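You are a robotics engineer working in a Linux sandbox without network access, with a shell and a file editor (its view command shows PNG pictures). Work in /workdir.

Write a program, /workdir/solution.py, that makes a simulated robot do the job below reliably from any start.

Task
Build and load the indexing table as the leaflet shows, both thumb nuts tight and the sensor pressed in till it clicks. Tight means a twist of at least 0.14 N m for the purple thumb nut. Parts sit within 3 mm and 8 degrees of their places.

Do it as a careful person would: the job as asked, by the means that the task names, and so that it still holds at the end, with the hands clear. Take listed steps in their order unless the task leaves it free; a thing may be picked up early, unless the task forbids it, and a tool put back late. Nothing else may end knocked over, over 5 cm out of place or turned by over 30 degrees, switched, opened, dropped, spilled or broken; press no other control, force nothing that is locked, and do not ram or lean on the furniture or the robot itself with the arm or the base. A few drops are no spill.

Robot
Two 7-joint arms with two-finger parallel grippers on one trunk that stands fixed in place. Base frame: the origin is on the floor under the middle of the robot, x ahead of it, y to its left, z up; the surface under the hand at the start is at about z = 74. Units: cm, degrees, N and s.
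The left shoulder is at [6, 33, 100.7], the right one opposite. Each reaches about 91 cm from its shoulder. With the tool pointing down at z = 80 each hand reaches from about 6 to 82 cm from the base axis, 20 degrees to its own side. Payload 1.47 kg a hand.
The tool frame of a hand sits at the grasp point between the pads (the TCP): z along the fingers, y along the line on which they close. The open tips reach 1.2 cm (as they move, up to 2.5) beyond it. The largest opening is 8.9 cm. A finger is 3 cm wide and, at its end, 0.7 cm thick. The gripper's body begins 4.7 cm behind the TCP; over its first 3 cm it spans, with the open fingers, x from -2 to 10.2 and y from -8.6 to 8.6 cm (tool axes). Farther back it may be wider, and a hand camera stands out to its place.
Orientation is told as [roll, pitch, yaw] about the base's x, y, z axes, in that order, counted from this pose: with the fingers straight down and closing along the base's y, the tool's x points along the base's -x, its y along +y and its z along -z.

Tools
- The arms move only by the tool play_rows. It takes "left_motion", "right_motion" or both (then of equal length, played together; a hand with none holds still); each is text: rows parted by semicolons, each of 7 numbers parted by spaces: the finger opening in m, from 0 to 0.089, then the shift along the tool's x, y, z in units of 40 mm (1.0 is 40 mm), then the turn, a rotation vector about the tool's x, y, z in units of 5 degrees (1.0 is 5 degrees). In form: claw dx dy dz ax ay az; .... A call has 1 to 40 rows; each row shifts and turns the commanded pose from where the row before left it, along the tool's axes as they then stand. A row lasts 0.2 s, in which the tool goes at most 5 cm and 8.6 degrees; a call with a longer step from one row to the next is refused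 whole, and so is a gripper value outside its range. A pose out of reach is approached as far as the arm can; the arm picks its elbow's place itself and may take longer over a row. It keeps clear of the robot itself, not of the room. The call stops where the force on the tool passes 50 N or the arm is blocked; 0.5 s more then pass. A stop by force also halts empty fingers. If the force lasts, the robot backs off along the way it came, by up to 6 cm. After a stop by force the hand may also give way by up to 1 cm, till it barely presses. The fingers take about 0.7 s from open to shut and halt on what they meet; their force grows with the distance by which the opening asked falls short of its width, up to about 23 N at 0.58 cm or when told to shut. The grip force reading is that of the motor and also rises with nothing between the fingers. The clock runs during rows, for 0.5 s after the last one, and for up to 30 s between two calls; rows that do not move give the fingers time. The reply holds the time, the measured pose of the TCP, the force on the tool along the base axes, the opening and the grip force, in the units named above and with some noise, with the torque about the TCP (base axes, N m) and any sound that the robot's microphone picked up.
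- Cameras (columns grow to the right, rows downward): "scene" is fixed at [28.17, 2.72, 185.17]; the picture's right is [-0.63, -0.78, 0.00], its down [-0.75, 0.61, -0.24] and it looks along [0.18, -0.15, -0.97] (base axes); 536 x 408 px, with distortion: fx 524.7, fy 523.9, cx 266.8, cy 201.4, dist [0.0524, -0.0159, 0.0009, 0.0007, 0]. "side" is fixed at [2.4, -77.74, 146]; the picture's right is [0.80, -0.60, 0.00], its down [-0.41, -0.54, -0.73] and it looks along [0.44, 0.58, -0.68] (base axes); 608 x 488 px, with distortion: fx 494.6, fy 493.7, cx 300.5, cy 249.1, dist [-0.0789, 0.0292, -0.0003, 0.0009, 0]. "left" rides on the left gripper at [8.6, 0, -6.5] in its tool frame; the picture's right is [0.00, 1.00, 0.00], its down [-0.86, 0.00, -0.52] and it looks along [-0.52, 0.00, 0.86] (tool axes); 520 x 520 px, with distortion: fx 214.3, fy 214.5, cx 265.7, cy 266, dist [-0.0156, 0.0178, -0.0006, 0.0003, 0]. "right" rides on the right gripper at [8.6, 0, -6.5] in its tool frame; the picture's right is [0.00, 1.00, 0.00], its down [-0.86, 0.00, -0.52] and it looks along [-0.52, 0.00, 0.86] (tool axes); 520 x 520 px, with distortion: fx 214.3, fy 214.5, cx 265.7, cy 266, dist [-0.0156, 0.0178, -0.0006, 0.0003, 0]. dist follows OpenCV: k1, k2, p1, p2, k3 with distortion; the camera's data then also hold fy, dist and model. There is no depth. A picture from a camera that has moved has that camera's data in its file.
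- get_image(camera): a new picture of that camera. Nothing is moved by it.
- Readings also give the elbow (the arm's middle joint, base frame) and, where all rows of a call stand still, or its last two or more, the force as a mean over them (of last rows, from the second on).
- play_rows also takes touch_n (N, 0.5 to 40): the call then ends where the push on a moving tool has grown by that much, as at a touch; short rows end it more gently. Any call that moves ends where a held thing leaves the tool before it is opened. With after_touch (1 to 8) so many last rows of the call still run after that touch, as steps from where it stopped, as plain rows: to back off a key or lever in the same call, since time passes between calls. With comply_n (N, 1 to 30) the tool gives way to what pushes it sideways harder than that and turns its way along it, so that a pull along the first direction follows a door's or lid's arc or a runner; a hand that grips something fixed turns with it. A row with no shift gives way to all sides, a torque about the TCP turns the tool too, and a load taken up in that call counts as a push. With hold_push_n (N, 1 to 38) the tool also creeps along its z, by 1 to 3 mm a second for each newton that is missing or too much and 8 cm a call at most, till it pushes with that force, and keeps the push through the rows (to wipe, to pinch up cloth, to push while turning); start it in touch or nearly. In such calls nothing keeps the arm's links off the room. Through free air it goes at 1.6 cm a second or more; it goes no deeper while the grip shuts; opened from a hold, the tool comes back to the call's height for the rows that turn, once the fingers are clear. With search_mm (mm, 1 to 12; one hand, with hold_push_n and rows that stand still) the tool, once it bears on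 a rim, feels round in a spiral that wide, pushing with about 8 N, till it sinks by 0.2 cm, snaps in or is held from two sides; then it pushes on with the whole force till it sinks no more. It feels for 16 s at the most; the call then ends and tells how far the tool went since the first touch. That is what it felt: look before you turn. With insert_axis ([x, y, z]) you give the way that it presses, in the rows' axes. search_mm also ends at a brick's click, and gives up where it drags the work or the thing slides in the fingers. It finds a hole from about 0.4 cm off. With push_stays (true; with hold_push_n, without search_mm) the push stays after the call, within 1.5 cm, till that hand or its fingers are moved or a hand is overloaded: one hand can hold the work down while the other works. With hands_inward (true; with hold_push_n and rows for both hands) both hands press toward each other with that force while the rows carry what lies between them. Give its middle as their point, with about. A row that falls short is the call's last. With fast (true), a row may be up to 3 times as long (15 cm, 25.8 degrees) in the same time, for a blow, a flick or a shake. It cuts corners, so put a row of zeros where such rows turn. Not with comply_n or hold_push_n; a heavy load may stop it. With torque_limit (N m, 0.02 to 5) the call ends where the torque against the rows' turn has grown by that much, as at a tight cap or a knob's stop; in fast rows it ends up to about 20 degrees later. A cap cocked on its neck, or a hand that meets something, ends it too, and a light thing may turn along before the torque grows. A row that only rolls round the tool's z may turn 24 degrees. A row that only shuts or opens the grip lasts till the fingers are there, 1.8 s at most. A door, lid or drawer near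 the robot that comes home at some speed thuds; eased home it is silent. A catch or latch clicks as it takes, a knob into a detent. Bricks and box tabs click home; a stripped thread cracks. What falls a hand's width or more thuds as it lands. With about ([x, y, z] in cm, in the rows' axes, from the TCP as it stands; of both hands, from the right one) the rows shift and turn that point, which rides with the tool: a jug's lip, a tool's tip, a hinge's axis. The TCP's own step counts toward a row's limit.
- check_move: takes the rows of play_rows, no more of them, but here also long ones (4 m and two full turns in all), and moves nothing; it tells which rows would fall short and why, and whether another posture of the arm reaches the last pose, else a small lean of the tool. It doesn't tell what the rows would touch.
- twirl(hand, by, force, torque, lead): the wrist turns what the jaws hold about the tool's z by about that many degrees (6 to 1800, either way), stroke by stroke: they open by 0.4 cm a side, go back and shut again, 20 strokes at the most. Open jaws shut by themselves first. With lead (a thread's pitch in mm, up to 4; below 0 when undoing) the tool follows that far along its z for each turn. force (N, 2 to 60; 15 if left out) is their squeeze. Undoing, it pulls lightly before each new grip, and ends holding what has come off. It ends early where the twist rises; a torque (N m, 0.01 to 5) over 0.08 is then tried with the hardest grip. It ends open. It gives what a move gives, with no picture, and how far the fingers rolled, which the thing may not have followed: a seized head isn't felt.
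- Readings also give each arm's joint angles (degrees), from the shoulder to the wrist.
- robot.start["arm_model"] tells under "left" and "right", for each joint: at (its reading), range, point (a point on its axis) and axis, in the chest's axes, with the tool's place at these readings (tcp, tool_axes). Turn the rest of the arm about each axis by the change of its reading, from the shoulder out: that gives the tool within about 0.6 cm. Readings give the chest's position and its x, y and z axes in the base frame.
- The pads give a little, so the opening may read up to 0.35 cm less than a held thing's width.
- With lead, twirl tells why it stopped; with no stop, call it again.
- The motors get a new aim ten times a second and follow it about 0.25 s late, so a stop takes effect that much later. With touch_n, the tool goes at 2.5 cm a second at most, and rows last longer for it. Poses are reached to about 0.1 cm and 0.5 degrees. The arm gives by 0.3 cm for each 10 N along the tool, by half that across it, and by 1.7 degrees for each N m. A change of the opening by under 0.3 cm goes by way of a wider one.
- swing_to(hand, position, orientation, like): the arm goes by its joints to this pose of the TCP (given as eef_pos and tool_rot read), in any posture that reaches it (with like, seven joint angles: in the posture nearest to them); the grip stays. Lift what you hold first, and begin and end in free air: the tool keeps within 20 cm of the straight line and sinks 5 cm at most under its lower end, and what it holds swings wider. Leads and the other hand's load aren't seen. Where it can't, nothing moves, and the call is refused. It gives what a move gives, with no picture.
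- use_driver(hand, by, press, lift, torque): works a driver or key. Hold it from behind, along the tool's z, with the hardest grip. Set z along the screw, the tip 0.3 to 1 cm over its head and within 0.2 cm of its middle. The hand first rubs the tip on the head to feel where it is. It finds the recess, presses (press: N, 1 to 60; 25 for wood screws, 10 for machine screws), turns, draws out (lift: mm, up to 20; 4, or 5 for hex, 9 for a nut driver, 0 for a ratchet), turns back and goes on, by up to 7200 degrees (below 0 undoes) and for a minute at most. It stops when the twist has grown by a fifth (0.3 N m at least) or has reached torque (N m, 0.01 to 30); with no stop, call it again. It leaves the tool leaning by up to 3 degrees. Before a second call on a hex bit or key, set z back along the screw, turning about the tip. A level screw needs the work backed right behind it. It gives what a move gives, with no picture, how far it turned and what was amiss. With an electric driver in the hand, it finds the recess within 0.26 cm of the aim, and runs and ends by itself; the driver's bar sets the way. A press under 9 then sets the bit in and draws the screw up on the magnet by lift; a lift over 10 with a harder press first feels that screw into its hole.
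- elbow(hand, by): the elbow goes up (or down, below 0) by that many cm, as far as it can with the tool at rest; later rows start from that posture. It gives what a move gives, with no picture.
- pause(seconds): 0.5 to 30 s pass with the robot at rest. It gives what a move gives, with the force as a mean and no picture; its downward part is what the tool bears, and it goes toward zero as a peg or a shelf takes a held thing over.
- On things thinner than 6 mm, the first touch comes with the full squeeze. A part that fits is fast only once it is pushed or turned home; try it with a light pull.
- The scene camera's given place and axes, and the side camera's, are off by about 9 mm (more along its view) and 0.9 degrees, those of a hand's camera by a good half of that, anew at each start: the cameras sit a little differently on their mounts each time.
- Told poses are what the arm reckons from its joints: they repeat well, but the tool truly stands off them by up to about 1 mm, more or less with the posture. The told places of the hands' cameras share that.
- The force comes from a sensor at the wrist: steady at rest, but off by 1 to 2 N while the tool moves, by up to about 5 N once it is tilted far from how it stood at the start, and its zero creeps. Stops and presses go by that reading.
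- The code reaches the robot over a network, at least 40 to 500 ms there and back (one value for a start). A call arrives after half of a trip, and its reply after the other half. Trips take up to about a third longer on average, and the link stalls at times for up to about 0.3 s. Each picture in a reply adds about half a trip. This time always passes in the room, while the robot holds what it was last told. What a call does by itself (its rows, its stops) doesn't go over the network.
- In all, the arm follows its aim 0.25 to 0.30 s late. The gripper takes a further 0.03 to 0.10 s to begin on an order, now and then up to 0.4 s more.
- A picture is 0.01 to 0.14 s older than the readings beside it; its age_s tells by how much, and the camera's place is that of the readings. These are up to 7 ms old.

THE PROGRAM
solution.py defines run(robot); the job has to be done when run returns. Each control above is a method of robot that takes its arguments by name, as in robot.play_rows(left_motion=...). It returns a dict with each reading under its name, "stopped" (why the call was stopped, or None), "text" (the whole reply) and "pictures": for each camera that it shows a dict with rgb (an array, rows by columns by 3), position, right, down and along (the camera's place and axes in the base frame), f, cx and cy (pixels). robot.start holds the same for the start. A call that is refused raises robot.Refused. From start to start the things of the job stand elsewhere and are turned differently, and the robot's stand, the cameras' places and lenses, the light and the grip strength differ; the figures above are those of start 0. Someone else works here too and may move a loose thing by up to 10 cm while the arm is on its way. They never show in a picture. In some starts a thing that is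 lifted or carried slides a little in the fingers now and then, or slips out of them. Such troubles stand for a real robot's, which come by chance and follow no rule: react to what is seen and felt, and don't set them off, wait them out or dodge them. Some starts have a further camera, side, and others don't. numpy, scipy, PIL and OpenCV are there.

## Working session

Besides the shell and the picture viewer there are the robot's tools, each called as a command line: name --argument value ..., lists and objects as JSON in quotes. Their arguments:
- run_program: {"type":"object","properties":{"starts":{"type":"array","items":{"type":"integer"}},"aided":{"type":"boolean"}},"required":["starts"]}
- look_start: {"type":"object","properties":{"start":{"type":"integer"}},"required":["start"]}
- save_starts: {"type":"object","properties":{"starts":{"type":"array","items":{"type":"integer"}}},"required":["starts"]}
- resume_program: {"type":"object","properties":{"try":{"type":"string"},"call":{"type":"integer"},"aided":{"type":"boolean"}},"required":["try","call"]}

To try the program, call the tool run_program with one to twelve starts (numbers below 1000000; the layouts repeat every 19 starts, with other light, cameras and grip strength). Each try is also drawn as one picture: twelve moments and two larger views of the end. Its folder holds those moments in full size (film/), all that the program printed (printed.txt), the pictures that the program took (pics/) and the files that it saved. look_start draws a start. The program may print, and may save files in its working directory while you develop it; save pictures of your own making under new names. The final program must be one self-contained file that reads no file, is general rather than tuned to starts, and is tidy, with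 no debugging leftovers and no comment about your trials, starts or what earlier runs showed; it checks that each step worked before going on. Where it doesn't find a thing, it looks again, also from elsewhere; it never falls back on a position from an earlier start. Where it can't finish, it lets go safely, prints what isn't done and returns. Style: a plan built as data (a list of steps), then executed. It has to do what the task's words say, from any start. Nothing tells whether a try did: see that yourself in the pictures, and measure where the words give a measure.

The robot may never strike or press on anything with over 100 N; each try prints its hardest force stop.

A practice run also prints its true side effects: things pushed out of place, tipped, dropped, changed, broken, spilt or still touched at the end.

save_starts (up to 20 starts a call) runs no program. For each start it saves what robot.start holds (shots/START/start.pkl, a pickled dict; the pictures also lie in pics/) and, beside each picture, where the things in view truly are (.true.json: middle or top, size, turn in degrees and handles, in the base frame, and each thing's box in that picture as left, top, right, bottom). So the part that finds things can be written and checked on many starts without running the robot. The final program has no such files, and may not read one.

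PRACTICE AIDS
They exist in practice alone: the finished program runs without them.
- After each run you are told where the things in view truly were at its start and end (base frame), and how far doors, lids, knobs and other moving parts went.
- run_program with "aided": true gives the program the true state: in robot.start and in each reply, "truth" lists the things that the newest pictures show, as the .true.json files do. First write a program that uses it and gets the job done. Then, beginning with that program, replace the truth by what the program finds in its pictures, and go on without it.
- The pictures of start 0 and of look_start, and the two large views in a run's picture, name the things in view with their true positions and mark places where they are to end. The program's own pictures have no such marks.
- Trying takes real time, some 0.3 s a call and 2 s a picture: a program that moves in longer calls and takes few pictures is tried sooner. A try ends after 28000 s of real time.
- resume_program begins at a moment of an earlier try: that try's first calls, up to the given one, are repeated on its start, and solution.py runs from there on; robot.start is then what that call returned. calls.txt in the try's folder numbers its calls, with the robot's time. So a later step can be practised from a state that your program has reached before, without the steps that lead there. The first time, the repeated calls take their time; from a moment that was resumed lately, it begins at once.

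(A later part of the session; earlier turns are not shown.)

run_program --starts '[76,77,78,79,80,81,82,83,84,85]'

```text
start 76: the program ran to its end; ended at 1748 s after 459 calls; force stops 0; side effects: none; picture: runs/027_start76/film.png
truly, at the start (base frame, cm): spindle plate middle [52.3, -11.4, 80.2], turned -90.0 degrees; brass bush middle [33.6, -3.7, 76.0], turned 148.0 degrees; brass bush middle [66.3, -3.1, 74.8], turned -159.0 degrees; orange drive wheel middle [61.1, 13.5, 77.4], turned -160.0 degrees; white star wheel middle [41.7, 27.7, 77.3], turned 167.0 degrees; round table plate middle [48.9, -41.4, 76.5], turned 39.0 degrees; blue nest cup middle [65.8, -29.9, 75.6], turned -168.0 degrees; blue nest cup middle [38.2, -15.8, 76.3], turned -123.0 degrees; blue nest cup middle [66.3, -24.2, 75.1], turned 15.0 degrees; blue nest cup middle [36.5, -23.2, 76.3], turned -100.0 degrees; red test slug middle [33.4, -45.2, 76.4], turned -117.0 degrees; black test slug middle [34.6, -55.0, 75.5], turned -176.0 degrees; yellow test slug middle [34.9, -36.8, 76.4], turned 51.0 degrees; purple thumb nut middle [35.8, 10.9, 75.9], turned -114.0 degrees; purple thumb nut middle [39.1, 0.8, 75.9], turned -76.0 degrees; green-headed sensor middle [66.5, -38.8, 78.6], turned -120.0 degrees
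truly, at the end (base frame, cm): spindle plate middle [52.3, -11.4, 80.2], turned -90.0 degrees; brass bush middle [52.4, -17.5, 77.2], turned 28.0 degrees; brass bush middle [52.3, -9.0, 77.2], turned -144.0 degrees; orange drive wheel middle [52.3, -18.6, 80.2], turned -90.0 degrees; white star wheel middle [52.3, -9.0, 80.1], turned 1.0 degrees; round table plate middle [52.4, -9.0, 82.7], turned -90.0 degrees; blue nest cup middle [48.2, -8.9, 82.6], turned -156.0 degrees; blue nest cup middle [52.4, -4.7, 82.6], turned 53.0 degrees; blue nest cup middle [52.4, -13.1, 82.6], turned -172.0 degrees; blue nest cup middle [56.6, -8.9, 82.6], turned 100.0 degrees; red test slug middle [52.5, -4.7, 83.8], turned -154.0 degrees; black test slug middle [48.2, -8.9, 83.8], turned -39.0 degrees; yellow test slug middle [56.6, -8.9, 83.8], turned -66.0 degrees; purple thumb nut middle [52.3, -9.0, 84.8], turned -137.0 degrees; purple thumb nut middle [52.3, -17.5, 83.3], turned -1.0 degrees; green-headed sensor middle [52.5, -0.3, 81.0], turned -90.0 degrees
The indexing table is built and loaded.

start 77: the program ran to its end; ended at 1570 s after 445 calls; force stops 0; side effects: none; picture: runs/027_start77/film.png
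truly, at the start (base frame, cm): spindle plate middle [42.5, -10.5, 80.2], turned -92.0 degrees; brass bush middle [53.8, 1.0, 76.0], turned -152.0 degrees; brass bush middle [25.9, -16.6, 76.0], turned 30.0 degrees; orange drive wheel middle [49.6, 15.2, 77.4], turned 171.0 degrees; white star wheel middle [29.3, 23.6, 77.3], turned 54.0 degrees; round table plate middle [53.9, -44.7, 76.5], turned -104.0 degrees; blue nest cup middle [30.9, -9.4, 76.3], turned 176.0 degrees; blue nest cup middle [24.1, -51.8, 75.6], turned 170.0 degrees; blue nest cup middle [41.2, -27.4, 76.3], turned -81.0 degrees; blue nest cup middle [28.2, -28.3, 76.3], turned -154.0 degrees; red test slug middle [47.6, -28.1, 76.4], turned 121.0 degrees; black test slug middle [34.1, -54.4, 75.2], turned 6.0 degrees; yellow test slug middle [22.2, -41.3, 76.4], turned -12.0 degrees; purple thumb nut middle [32.1, 4.6, 75.9], turned 165.0 degrees; purple thumb nut middle [31.1, -14.9, 75.9], turned 37.0 degrees; green-headed sensor middle [26.1, -33.8, 79.8], turned -127.0 degrees
truly, at the end (base frame, cm): spindle plate middle [42.5, -10.5, 80.2], turned -92.0 degrees; brass bush middle [42.3, -16.6, 77.2], turned 180.0 degrees; brass bush middle [42.6, -8.1, 77.2], turned -58.0 degrees; orange drive wheel middle [42.2, -17.6, 80.2], turned -91.0 degrees; white star wheel middle [42.5, -8.1, 80.1], turned -2.0 degrees; round table plate middle [42.6, -8.1, 82.7], turned 178.0 degrees; blue nest cup middle [42.7, -3.9, 82.6], turned 81.0 degrees; blue nest cup middle [42.4, -12.3, 82.6], turned -15.0 degrees; blue nest cup middle [46.7, -8.2, 82.6], turned 5.0 degrees; blue nest cup middle [38.4, -8.0, 82.6], turned 172.0 degrees; red test slug middle [42.7, -3.9, 83.8], turned -60.0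 degrees; black test slug middle [38.4, -8.0, 83.8], turned 158.0 degrees; yellow test slug middle [46.7, -8.2, 83.8], turned 179.0 degrees; purple thumb nut middle [42.5, -8.1, 84.8], turned -136.0 degrees; purple thumb nut middle [42.3, -16.6, 83.3], turned 42.0 degrees; green-headed sensor middle [42.9, 0.6, 81.0], turned -91.0 degrees
Mishap with the nut on the tall spindle: the nut on the tall spindle has moved.
The indexing table is built and loaded.

start 78: the program ran to its end; ended at 1863 s after 540 calls; force stops 0; side effects: none; picture: runs/027_start78/film.png
truly, at the start (base frame, cm): spindle plate middle [47.3, -16.4, 80.2], turned -90.0 degrees; brass bush middle [61.6, -24.4, 74.8], turned 55.0 degrees; brass bush middle [62.0, -4.3, 74.8], turned 102.0 degrees; orange drive wheel middle [51.7, 11.3, 77.4], turned 91.0 degrees; white star wheel middle [35.5, 20.5, 77.3], turned -147.0 degrees; round table plate middle [56.3, -52.8, 76.5], turned 140.0 degrees; blue nest cup middle [46.5, -39.4, 76.3], turned 101.0 degrees; blue nest cup middle [58.4, -30.7, 76.3], turned 164.0 degrees; blue nest cup middle [40.6, -52.0, 76.3], turned -147.0 degrees; blue nest cup middle [39.0, -40.4, 76.3], turned -77.0 degrees; red test slug middle [29.4, -42.6, 76.4], turned 103.0 degrees; black test slug middle [40.3, -58.9, 75.2], turned -51.0 degrees; yellow test slug middle [35.1, -6.5, 76.4], turned 132.0 degrees; purple thumb nut middle [31.6, -12.8, 75.9], turned -77.0 degrees; purple thumb nut middle [28.2, -18.5, 75.9], turned -80.0 degrees; green-headed sensor middle [57.1, -40.7, 79.8], turned -171.0 degrees
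truly, at the end (base frame, cm): spindle plate middle [47.3, -16.4, 80.2], turned -90.0 degrees; brass bush middle [47.3, -14.0, 77.2], turned -14.0 degrees; brass bush middle [47.3, -22.5, 77.2], turned -156.0 degrees; orange drive wheel middle [47.3, -23.5, 80.2], turned -90.0 degrees; white star wheel middle [47.3, -13.9, 80.1], turned 0.0 degrees; round table plate middle [47.4, -13.9, 82.7], turned -90.0 degrees; blue nest cup middle [51.6, -13.9, 82.6], turned -157.0 degrees; blue nest cup middle [47.3, -18.1, 82.6], turned -52.0 degrees; blue nest cup middle [47.4, -9.7, 82.6], turned 72.0 degrees; blue nest cup middle [43.2, -13.9, 82.6], turned 178.0 degrees; red test slug middle [47.4, -9.7, 83.8], turned 62.0 degrees; black test slug middle [43.3, -13.9, 83.8], turned 24.0 degrees; yellow test slug middle [51.6, -13.8, 83.8], turned 22.0 degrees; purple thumb nut middle [47.3, -14.0, 84.8], turned 155.0 degrees; purple thumb nut middle [47.3, -22.5, 83.3], turned 131.0 degrees; green-headed sensor middle [47.5, -5.3, 81.0], turned -90.0 degrees
Mishap with the drive wheel: a part slipped out of the fingers.
Mishap with the cup at the back: a part slipped out of the fingers.
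The indexing table is built and loaded.

start 79: the program ran to its end; ended at 1588 s after 484 calls; force stops 0; side effects: none; picture: runs/027_start79/film.png
truly, at the start (base frame, cm): spindle plate middle [62.3, -6.4, 80.2], turned -90.0 degrees; brass bush middle [68.5, 15.6, 76.0], turned -32.0 degrees; brass bush middle [64.7, 19.8, 76.0], turned 126.0 degrees; orange drive wheel middle [72.9, 27.9, 77.4], turned 82.0 degrees; white star wheel middle [56.0, 21.8, 77.3], turned 168.0 degrees; round table plate middle [69.6, -36.3, 76.5], turned 50.0 degrees; blue nest cup middle [56.6, -31.7, 76.3], turned 93.0 degrees; blue nest cup middle [76.3, -11.4, 75.1], turned 3.0 degrees; blue nest cup middle [46.6, -48.3, 75.3], turned 80.0 degrees; blue nest cup middle [45.2, -21.4, 76.3], turned -46.0 degrees; red test slug middle [57.9, -48.8, 75.2], turned 80.0 degrees; black test slug middle [44.8, -15.6, 76.4], turned -103.0 degrees; yellow test slug middle [50.4, -10.2, 76.4], turned 118.0 degrees; purple thumb nut middle [77.1, 2.5, 74.7], turned -61.0 degrees; purple thumb nut middle [51.5, 11.2, 75.9], turned -121.0 degrees; green-headed sensor middle [74.2, -18.4, 79.8], turned -55.0 degrees
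truly, at the end (base frame, cm): spindle plate middle [62.3, -6.4, 80.2], turned -90.0 degrees; brass bush middle [62.4, -12.5, 77.2], turned -72.0 degrees; brass bush middle [62.3, -4.0, 77.2], turned -72.0 degrees; orange drive wheel middle [62.3, -13.5, 80.2], turned -90.0 degrees; white star wheel middle [62.3, -3.9, 80.1], turned -89.0 degrees; round table plate middle [62.3, -3.9, 82.7], turned 90.0 degrees; blue nest cup middle [62.3, -8.2, 82.6], turned -21.0 degrees; blue nest cup middle [66.5, -3.9, 82.6], turned 55.0 degrees; blue nest cup middle [62.4, 0.2, 82.6], turned 6.0 degrees; blue nest cup middle [58.1, -3.9, 82.6], turned -146.0 degrees; red test slug middle [62.4, 0.2, 83.8], turned 79.0 degrees; black test slug middle [58.1, -3.9, 83.8], turned 67.0 degrees; yellow test slug middle [66.5, -3.8, 83.8], turned -161.0 degrees; purple thumb nut middle [62.3, -12.5, 83.3], turned -147.0 degrees; purple thumb nut middle [62.3, -4.0, 84.8], turned 86.0 degrees; green-headed sensor middle [62.4, 4.7, 81.0], turned -90.0 degrees
Mishap with the cup by the sensor: a part slipped out of the fingers.
The indexing table is built and loaded.

start 80: the program ran to its end; ended at 1552 s after 477 calls; force stops 0; side effects: none; picture: runs/027_start80/film.png
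truly, at the start (base frame, cm): spindle plate middle [47.3, -6.4, 80.2], turned -90.0 degrees; brass bush middle [60.4, -21.3, 74.8], turned -59.0 degrees; brass bush middle [31.3, -11.2, 76.0], turned -20.0 degrees; orange drive wheel middle [57.7, 29.1, 77.4], turned 65.0 degrees; white star wheel middle [32.6, 32.4, 77.3], turned 3.0 degrees; round table plate middle [57.0, -43.3, 76.5], turned -21.0 degrees; blue nest cup middle [32.0, -49.4, 75.1], turned 98.0 degrees; blue nest cup middle [48.1, -25.1, 76.3], turned 76.0 degrees; blue nest cup middle [32.5, -40.4, 76.3], turned 46.0 degrees; blue nest cup middle [29.9, -30.3, 76.3], turned 41.0 degrees; red test slug middle [39.4, -50.7, 75.5], turned -3.0 degrees; black test slug middle [44.2, -33.1, 76.4], turned -135.0 degrees; yellow test slug middle [33.2, -6.1, 76.4], turned 139.0 degrees; purple thumb nut middle [32.7, -0.1, 75.9], turned -118.0 degrees; purple thumb nut middle [29.6, 9.4, 75.9], turned 32.0 degrees; green-headed sensor middle [36.6, -17.8, 79.8], turned 44.0 degrees
truly, at the end (base frame, cm): spindle plate middle [47.3, -6.4, 80.2], turned -90.0 degrees; brass bush middle [47.3, -12.5, 77.2], turned 35.0 degrees; brass bush middle [47.4, -4.0, 77.2], turned 33.0 degrees; orange drive wheel middle [47.3, -13.5, 80.2], turned -89.0 degrees; white star wheel middle [47.3, -4.0, 80.1], turned 1.0 degrees; round table plate middle [47.3, -4.0, 82.7], turned -1.0 degrees; blue nest cup middle [47.4, 0.3, 82.6], turned -76.0 degrees; blue nest cup middle [43.2, -3.9, 82.6], turned 161.0 degrees; blue nest cup middle [51.6, -4.0, 82.6], turned -97.0 degrees; blue nest cup middle [47.3, -8.2, 82.6], turned 168.0 degrees; red test slug middle [47.4, 0.3, 83.8], turned -179.0 degrees; black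 test slug middle [43.2, -3.9, 83.8], turned -113.0 degrees; yellow test slug middle [51.6, -3.9, 83.8], turned 27.0 degrees; purple thumb nut middle [47.3, -4.0, 84.8], turned -76.0 degrees; purple thumb nut middle [47.3, -12.5, 83.3], turned -13.0 degrees; green-headed sensor middle [47.5, 4.7, 81.0], turned -90.0 degrees
Mishap with the black slug: a part slipped out of the fingers.
The indexing table is built and loaded.

start 81: the program ran to its end; ended at 1543 s after 450 calls; force stops 0; side effects: none; picture: runs/027_start81/film.png
truly, at the start (base frame, cm): spindle plate middle [49.1, 0.0, 80.2], turned 97.0 degrees; brass bush middle [40.4, 27.2, 76.0], turned 4.0 degrees; brass bush middle [34.8, -10.4, 76.0], turned 8.0 degrees; orange drive wheel middle [52.4, 35.7, 77.4], turned -144.0 degrees; white star wheel middle [32.8, 39.0, 77.3], turned 12.0 degrees; round table plate middle [47.9, -34.4, 76.5], turned 18.0 degrees; blue nest cup middle [29.0, -2.0, 76.3], turned 179.0 degrees; blue nest cup middle [34.5, -36.6, 76.3], turned -107.0 degrees; blue nest cup middle [25.3, -24.8, 76.3], turned -3.0 degrees; blue nest cup middle [26.7, -15.3, 76.3], turned 85.0 degrees; red test slug middle [30.6, -27.4, 76.4], turned -117.0 degrees; black test slug middle [37.8, -20.1, 76.4], turned -103.0 degrees; yellow test slug middle [34.1, -1.5, 76.4], turned -167.0 degrees; purple thumb nut middle [28.6, -7.4, 75.9], turned 40.0 degrees; purple thumb nut middle [30.9, 27.7, 75.9], turned 86.0 degrees; green-headed sensor middle [43.2, -17.8, 79.8], turned 53.0 degrees
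truly, at the end (base frame, cm): spindle plate middle [49.1, 0.0, 80.2], turned 97.0 degrees; brass bush middle [48.3, 6.0, 77.2], turned 109.0 degrees; brass bush middle [49.4, -2.4, 77.2], turned -119.0 degrees; orange drive wheel middle [48.2, 7.0, 80.2], turned 97.0 degrees; white star wheel middle [49.4, -2.4, 80.1], turned 97.0 degrees; round table plate middle [49.4, -2.4, 82.7], turned -172.0 degrees; blue nest cup middle [53.6, -1.9, 82.6], turned 162.0 degrees; blue nest cup middle [50.0, -6.6, 82.6], turned 77.0 degrees; blue nest cup middle [45.3, -2.9, 82.6], turned -30.0 degrees; blue nest cup middle [48.8, 1.7, 82.6], turned 154.0 degrees; red test slug middle [50.0, -6.6, 83.8], turned 27.0 degrees; black test slug middle [53.6, -1.9, 83.8], turned 50.0 degrees; yellow test slug middle [45.3, -2.9, 83.8], turned 137.0 degrees; purple thumb nut middle [49.4, -2.4, 84.8], turned -161.0 degrees; purple thumb nut middle [48.3, 6.0, 83.3], turned -175.0 degrees; green-headed sensor middle [50.3, -11.0, 81.0], turned 96.0 degrees
The indexing table is built and loaded.

start 82: the program ran to its end; ended at 1929 s after 553 calls; force stops 0; side effects: none; picture: runs/027_start82/film.png
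truly, at the start (base frame, cm): spindle plate middle [42.5, -16.1, 80.2], turned -90.0 degrees; brass bush middle [53.8, -4.3, 76.0], turned -147.0 degrees; brass bush middle [54.4, -28.1, 76.0], turned -9.0 degrees; orange drive wheel middle [56.8, 15.1, 77.0], turned 85.0 degrees; white star wheel middle [32.2, 20.7, 77.3], turned -78.0 degrees; round table plate middle [44.3, -43.5, 76.5], turned -154.0 degrees; blue nest cup middle [26.4, -20.4, 76.3], turned -83.0 degrees; blue nest cup middle [33.9, -55.7, 76.3], turned 122.0 degrees; blue nest cup middle [30.2, -30.1, 76.3], turned 120.0 degrees; blue nest cup middle [26.7, -58.9, 75.1], turned 61.0 degrees; red test slug middle [29.5, -48.0, 76.4], turned 73.0 degrees; black test slug middle [23.3, -40.8, 76.4], turned -18.0 degrees; yellow test slug middle [30.8, 3.4, 76.4], turned -13.0 degrees; purple thumb nut middle [56.0, -17.2, 75.3], turned 74.0 degrees; purple thumb nut middle [31.6, -13.6, 75.9], turned -174.0 degrees; green-headed sensor middle [31.8, -19.6, 79.8], turned -177.0 degrees
truly, at the end (base frame, cm): spindle plate middle [42.5, -16.1, 80.2], turned -90.0 degrees; brass bush middle [42.5, -22.1, 77.2], turned 155.0 degrees; brass bush middle [42.5, -13.7, 77.2], turned -32.0 degrees; orange drive wheel middle [42.5, -23.1, 80.2], turned -90.0 degrees; white star wheel middle [42.5, -13.7, 80.1], turned -90.0 degrees; round table plate middle [42.5, -13.7, 82.7], turned -179.0 degrees; blue nest cup middle [38.4, -13.8, 82.6], turned 93.0 degrees; blue nest cup middle [42.4, -9.4, 82.6], turned -14.0 degrees; blue nest cup middle [46.8, -13.6, 82.6], turned 61.0 degrees; blue nest cup middle [42.7, -17.9, 82.6], turned 59.0 degrees; red test slug middle [42.4, -9.4, 83.8], turned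 164.0 degrees; black test slug middle [38.4, -13.8, 83.8], turned -21.0 degrees; yellow test slug middle [46.8, -13.6, 83.8], turned -37.0 degrees; purple thumb nut middle [42.5, -22.2, 83.3], turned -30.0 degrees; purple thumb nut middle [42.5, -13.7, 84.8], turned -91.0 degrees; green-headed sensor middle [42.6, -5.0, 81.0], turned -89.0 degrees
Mishap with the nut on the tall spindle: the nut on the tall spindle has moved.
Mishap with the red slug: a part slipped out of the fingers.
Mishap with the red slug: a part slipped out of the fingers.
The indexing table is built and loaded.

start 83: the program ran to its end; ended at 1853 s after 555 calls; force stops 0; side effects: none; picture: runs/027_start83/film.png
truly, at the start (base frame, cm): spindle plate middle [52.3, -6.4, 80.2], turned -90.0 degrees; brass bush middle [65.7, -18.0, 75.0], turned 89.0 degrees; brass bush middle [67.2, 12.8, 74.8], turned 163.0 degrees; orange drive wheel middle [59.3, 29.3, 77.4], turned 69.0 degrees; white star wheel middle [38.4, 30.5, 77.3], turned -100.0 degrees; round table plate middle [64.2, -40.8, 76.5], turned -82.0 degrees; blue nest cup middle [39.0, 3.5, 76.3], turned -164.0 degrees; blue nest cup middle [43.1, -48.4, 75.4], turned 115.0 degrees; blue nest cup middle [43.6, -34.2, 76.3], turned -81.0 degrees; blue nest cup middle [36.6, -23.0, 76.3], turned -147.0 degrees; red test slug middle [37.7, -42.5, 76.4], turned 171.0 degrees; black test slug middle [51.6, -26.2, 76.4], turned -118.0 degrees; yellow test slug middle [33.5, -16.1, 76.4], turned -144.0 degrees; purple thumb nut middle [66.9, -1.2, 74.7], turned -83.0 degrees; purple thumb nut middle [66.1, 17.5, 74.7], turned -39.0 degrees; green-headed sensor middle [68.7, -23.5, 76.8], turned 93.0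 degrees
truly, at the end (base frame, cm): spindle plate middle [52.3, -6.4, 80.2], turned -90.0 degrees; brass bush middle [52.3, -3.9, 77.2], turned 89.0 degrees; brass bush middle [52.3, -12.4, 77.2], turned -143.0 degrees; orange drive wheel middle [52.3, -13.5, 80.2], turned -90.0 degrees; white star wheel middle [52.3, -4.0, 80.1], turned 180.0 degrees; round table plate middle [52.2, -4.0, 82.7], turned 179.0 degrees; blue nest cup middle [48.1, -3.9, 82.6], turned 166.0 degrees; blue nest cup middle [52.3, 0.2, 82.6], turned -86.0 degrees; blue nest cup middle [56.5, -4.1, 82.6], turned 17.0 degrees; blue nest cup middle [52.2, -8.2, 82.6], turned -110.0 degrees; red test slug middle [52.4, 0.3, 83.8], turned -94.0 degrees; black test slug middle [48.1, -3.9, 83.8], turned 146.0 degrees; yellow test slug middle [56.5, -4.1, 83.8], turned 179.0 degrees; purple thumb nut middle [52.3, -4.0, 84.8], turned 84.0 degrees; purple thumb nut middle [52.3, -12.5, 83.3], turned -11.0 degrees; green-headed sensor middle [52.4, 4.7, 81.0], turned -89.0 degrees
The indexing table is built and loaded.

start 84: the program ran to its end; ended at 1873 s after 585 calls; force stops 0; side effects: none; picture: runs/027_start84/film.png
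truly, at the start (base frame, cm): spindle plate middle [46.2, -5.9, 80.2], turned 174.0 degrees; brass bush middle [67.0, -2.5, 74.8], turned 179.0 degrees; brass bush middle [33.2, 9.6, 76.0], turned 61.0 degrees; orange drive wheel middle [59.5, 24.4, 77.4], turned 53.0 degrees; white star wheel middle [39.7, 32.2, 77.3], turned -7.0 degrees; round table plate middle [65.6, -38.3, 76.3], turned 40.0 degrees; blue nest cup middle [64.2, -26.0, 76.3], turned -91.0 degrees; blue nest cup middle [35.8, -48.2, 75.6], turned -171.0 degrees; blue nest cup middle [47.4, -43.3, 76.3], turned -118.0 degrees; blue nest cup middle [46.3, -25.0, 76.3], turned 177.0 degrees; red test slug middle [34.8, -31.6, 76.4], turned 140.0 degrees; black test slug middle [49.3, -32.5, 76.4], turned 73.0 degrees; yellow test slug middle [55.2, 9.5, 76.4], turned 149.0 degrees; purple thumb nut middle [49.2, 30.1, 75.9], turned -128.0 degrees; purple thumb nut middle [42.9, 7.0, 75.9], turned 164.0 degrees; green-headed sensor middle [38.2, -24.1, 79.8], turned 86.0 degrees
truly, at the end (base frame, cm): spindle plate middle [46.2, -5.9, 80.2], turned 174.0 degrees; brass bush middle [48.6, -6.2, 77.2], turned 36.0 degrees; brass bush middle [40.2, -5.4, 77.2], turned -24.0 degrees; orange drive wheel middle [39.1, -5.2, 80.2], turned 175.0 degrees; white star wheel middle [48.6, -6.2, 80.1], turned 84.0 degrees; round table plate middle [48.6, -6.2, 82.7], turned 174.0 degrees; blue nest cup middle [49.1, -2.0, 82.6], turned -164.0 degrees; blue nest cup middle [52.8, -6.7, 82.6], turned 70.0 degrees; blue nest cup middle [48.2, -10.4, 82.6], turned 157.0 degrees; blue nest cup middle [44.5, -5.8, 82.6], turned 138.0 degrees; red test slug middle [52.8, -6.7, 83.8], turned -138.0 degrees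; black test slug middle [49.1, -1.9, 83.8], turned 152.0 degrees; yellow test slug middle [48.2, -10.4, 83.8], turned -145.0 degrees; purple thumb nut middle [40.1, -5.3, 83.3], turned 175.0 degrees; purple thumb nut middle [48.6, -6.2, 84.8], turned 8.0 degrees; green-headed sensor middle [57.2, -7.2, 81.0], turned 174.0 degrees
Mishap with the bush on the tall spindle: a part slipped out of the fingers.
Mishap with the bush on the tall spindle: a part slipped out of the fingers.
Mishap with the bush on the tall spindle: a part slipped out of the fingers.
Mishap with the cup by the label: a part slipped out of the fingers.
Mishap with the cup by the label: the cup by the label has moved.
The indexing table is built and loaded.

start 85: the program ran to its end; ended at 1602 s after 454 calls; force stops 0; side effects: none; picture: runs/027_start85/film.png
truly, at the start (base frame, cm): spindle plate middle [42.3, -16.4, 80.2], turned -90.0 degrees; brass bush middle [45.0, 7.7, 76.0], turned -170.0 degrees; brass bush middle [25.6, -9.7, 76.0], turned -175.0 degrees; orange drive wheel middle [50.6, 18.7, 77.4], turned -164.0 degrees; white star wheel middle [34.8, 15.5, 77.3], turned -45.0 degrees; round table plate middle [47.9, -54.6, 76.5], turned 33.0 degrees; blue nest cup middle [54.1, -32.1, 76.3], turned 20.0 degrees; blue nest cup middle [32.0, -58.3, 75.5], turned -80.0 degrees; blue nest cup middle [44.9, -34.1, 76.3], turned -146.0 degrees; blue nest cup middle [30.1, -19.4, 76.3], turned 119.0 degrees; red test slug middle [44.4, -41.7, 76.4], turned -161.0 degrees; black test slug middle [22.9, -21.3, 76.4], turned -98.0 degrees; yellow test slug middle [32.9, -42.5, 76.4], turned 159.0 degrees; purple thumb nut middle [30.2, -8.2, 75.9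], turned -163.0 degrees; purple thumb nut middle [51.5, 6.4, 75.9], turned 147.0 degrees; green-headed sensor middle [56.4, -5.8, 78.6], turned -28.0 degrees
truly, at the end (base frame, cm): spindle plate middle [42.3, -16.4, 80.2], turned -90.0 degrees; brass bush middle [42.3, -22.5, 77.2], turned 72.0 degrees; brass bush middle [42.3, -14.0, 77.2], turned 104.0 degrees; orange drive wheel middle [42.3, -23.5, 80.2], turned -90.0 degrees; white star wheel middle [42.3, -14.0, 80.1], turned -91.0 degrees; round table plate middle [42.3, -14.0, 82.7], turned -90.0 degrees; blue nest cup middle [42.3, -18.2, 82.6], turned -42.0 degrees; blue nest cup middle [42.4, -9.8, 82.6], turned -47.0 degrees; blue nest cup middle [38.2, -13.9, 82.6], turned -34.0 degrees; blue nest cup middle [46.5, -14.0, 82.6], turned 152.0 degrees; red test slug middle [42.4, -9.8, 83.8], turned 35.0 degrees; black test slug middle [38.2, -13.9, 83.8], turned -109.0 degrees; yellow test slug middle [46.5, -14.0, 83.8], turned -61.0 degrees; purple thumb nut middle [42.3, -22.5, 83.3], turned 133.0 degrees; purple thumb nut middle [42.3, -14.0, 84.8], turned -132.0 degrees; green-headed sensor middle [42.5, -5.3, 81.0], turned -90.0 degrees
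The indexing table is built and loaded.
```

View /workdir/runs/027_start84/film.png

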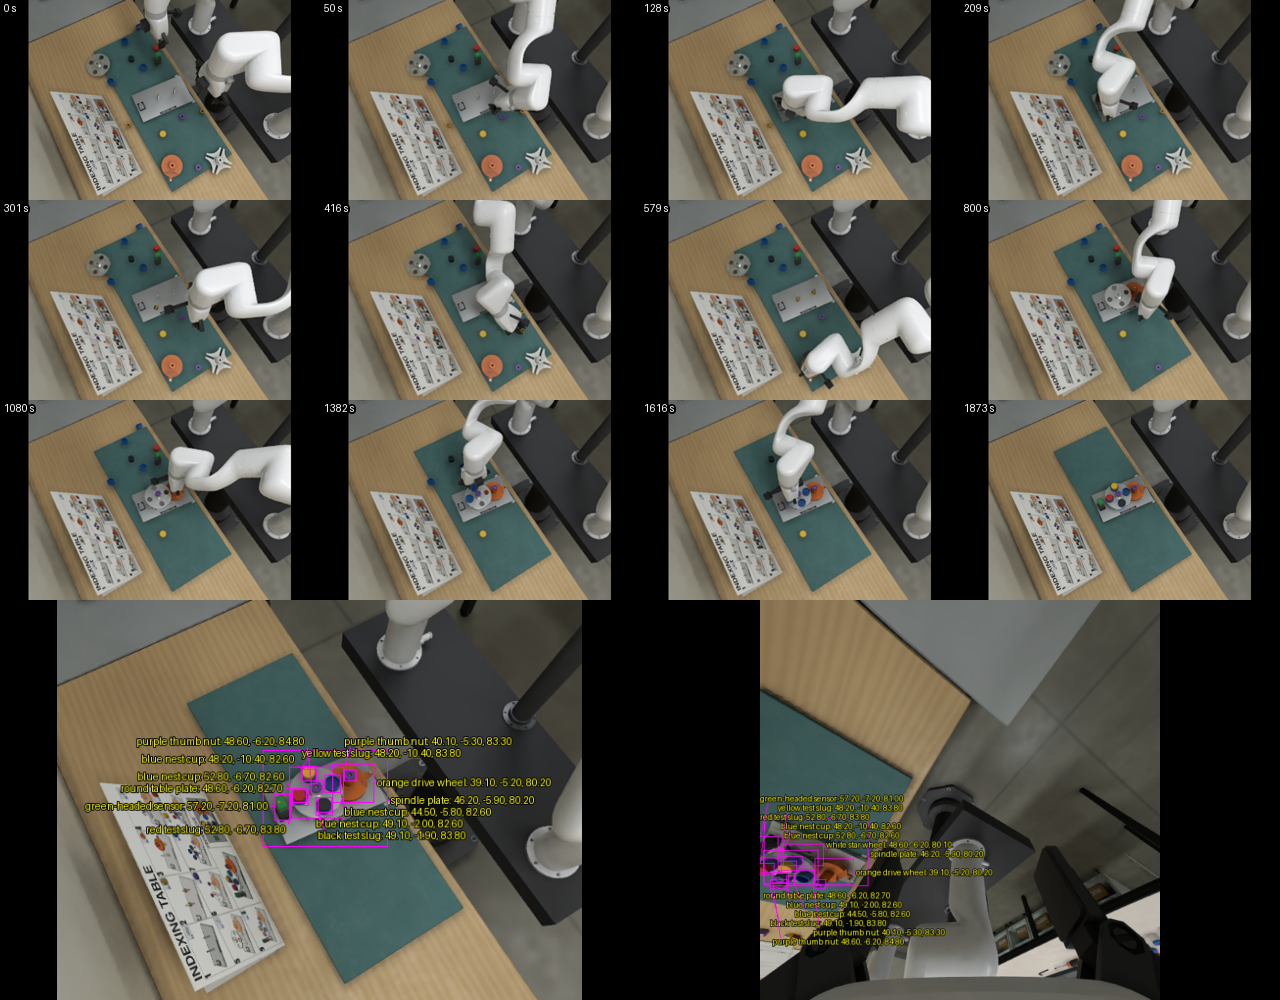

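```bash
cd /workdir; ls runs/027_start84 runs/027_start84/film; df -h /workdir | tail -1
```

```text
runs/027_start84:
calls.txt
film
film.png
pics
printed.txt
solution.py

runs/027_start84/film:
00_0s.png
01_50s.png
02_128s.png
03_209s.png
04_301s.png
05_416s.png
06_579s.png
07_800s.png
08_1080s.png
09_1382s.png
10_1616s.png
11_1873s.png
/dev/vda        252G  6.5G   75G   8% /
```

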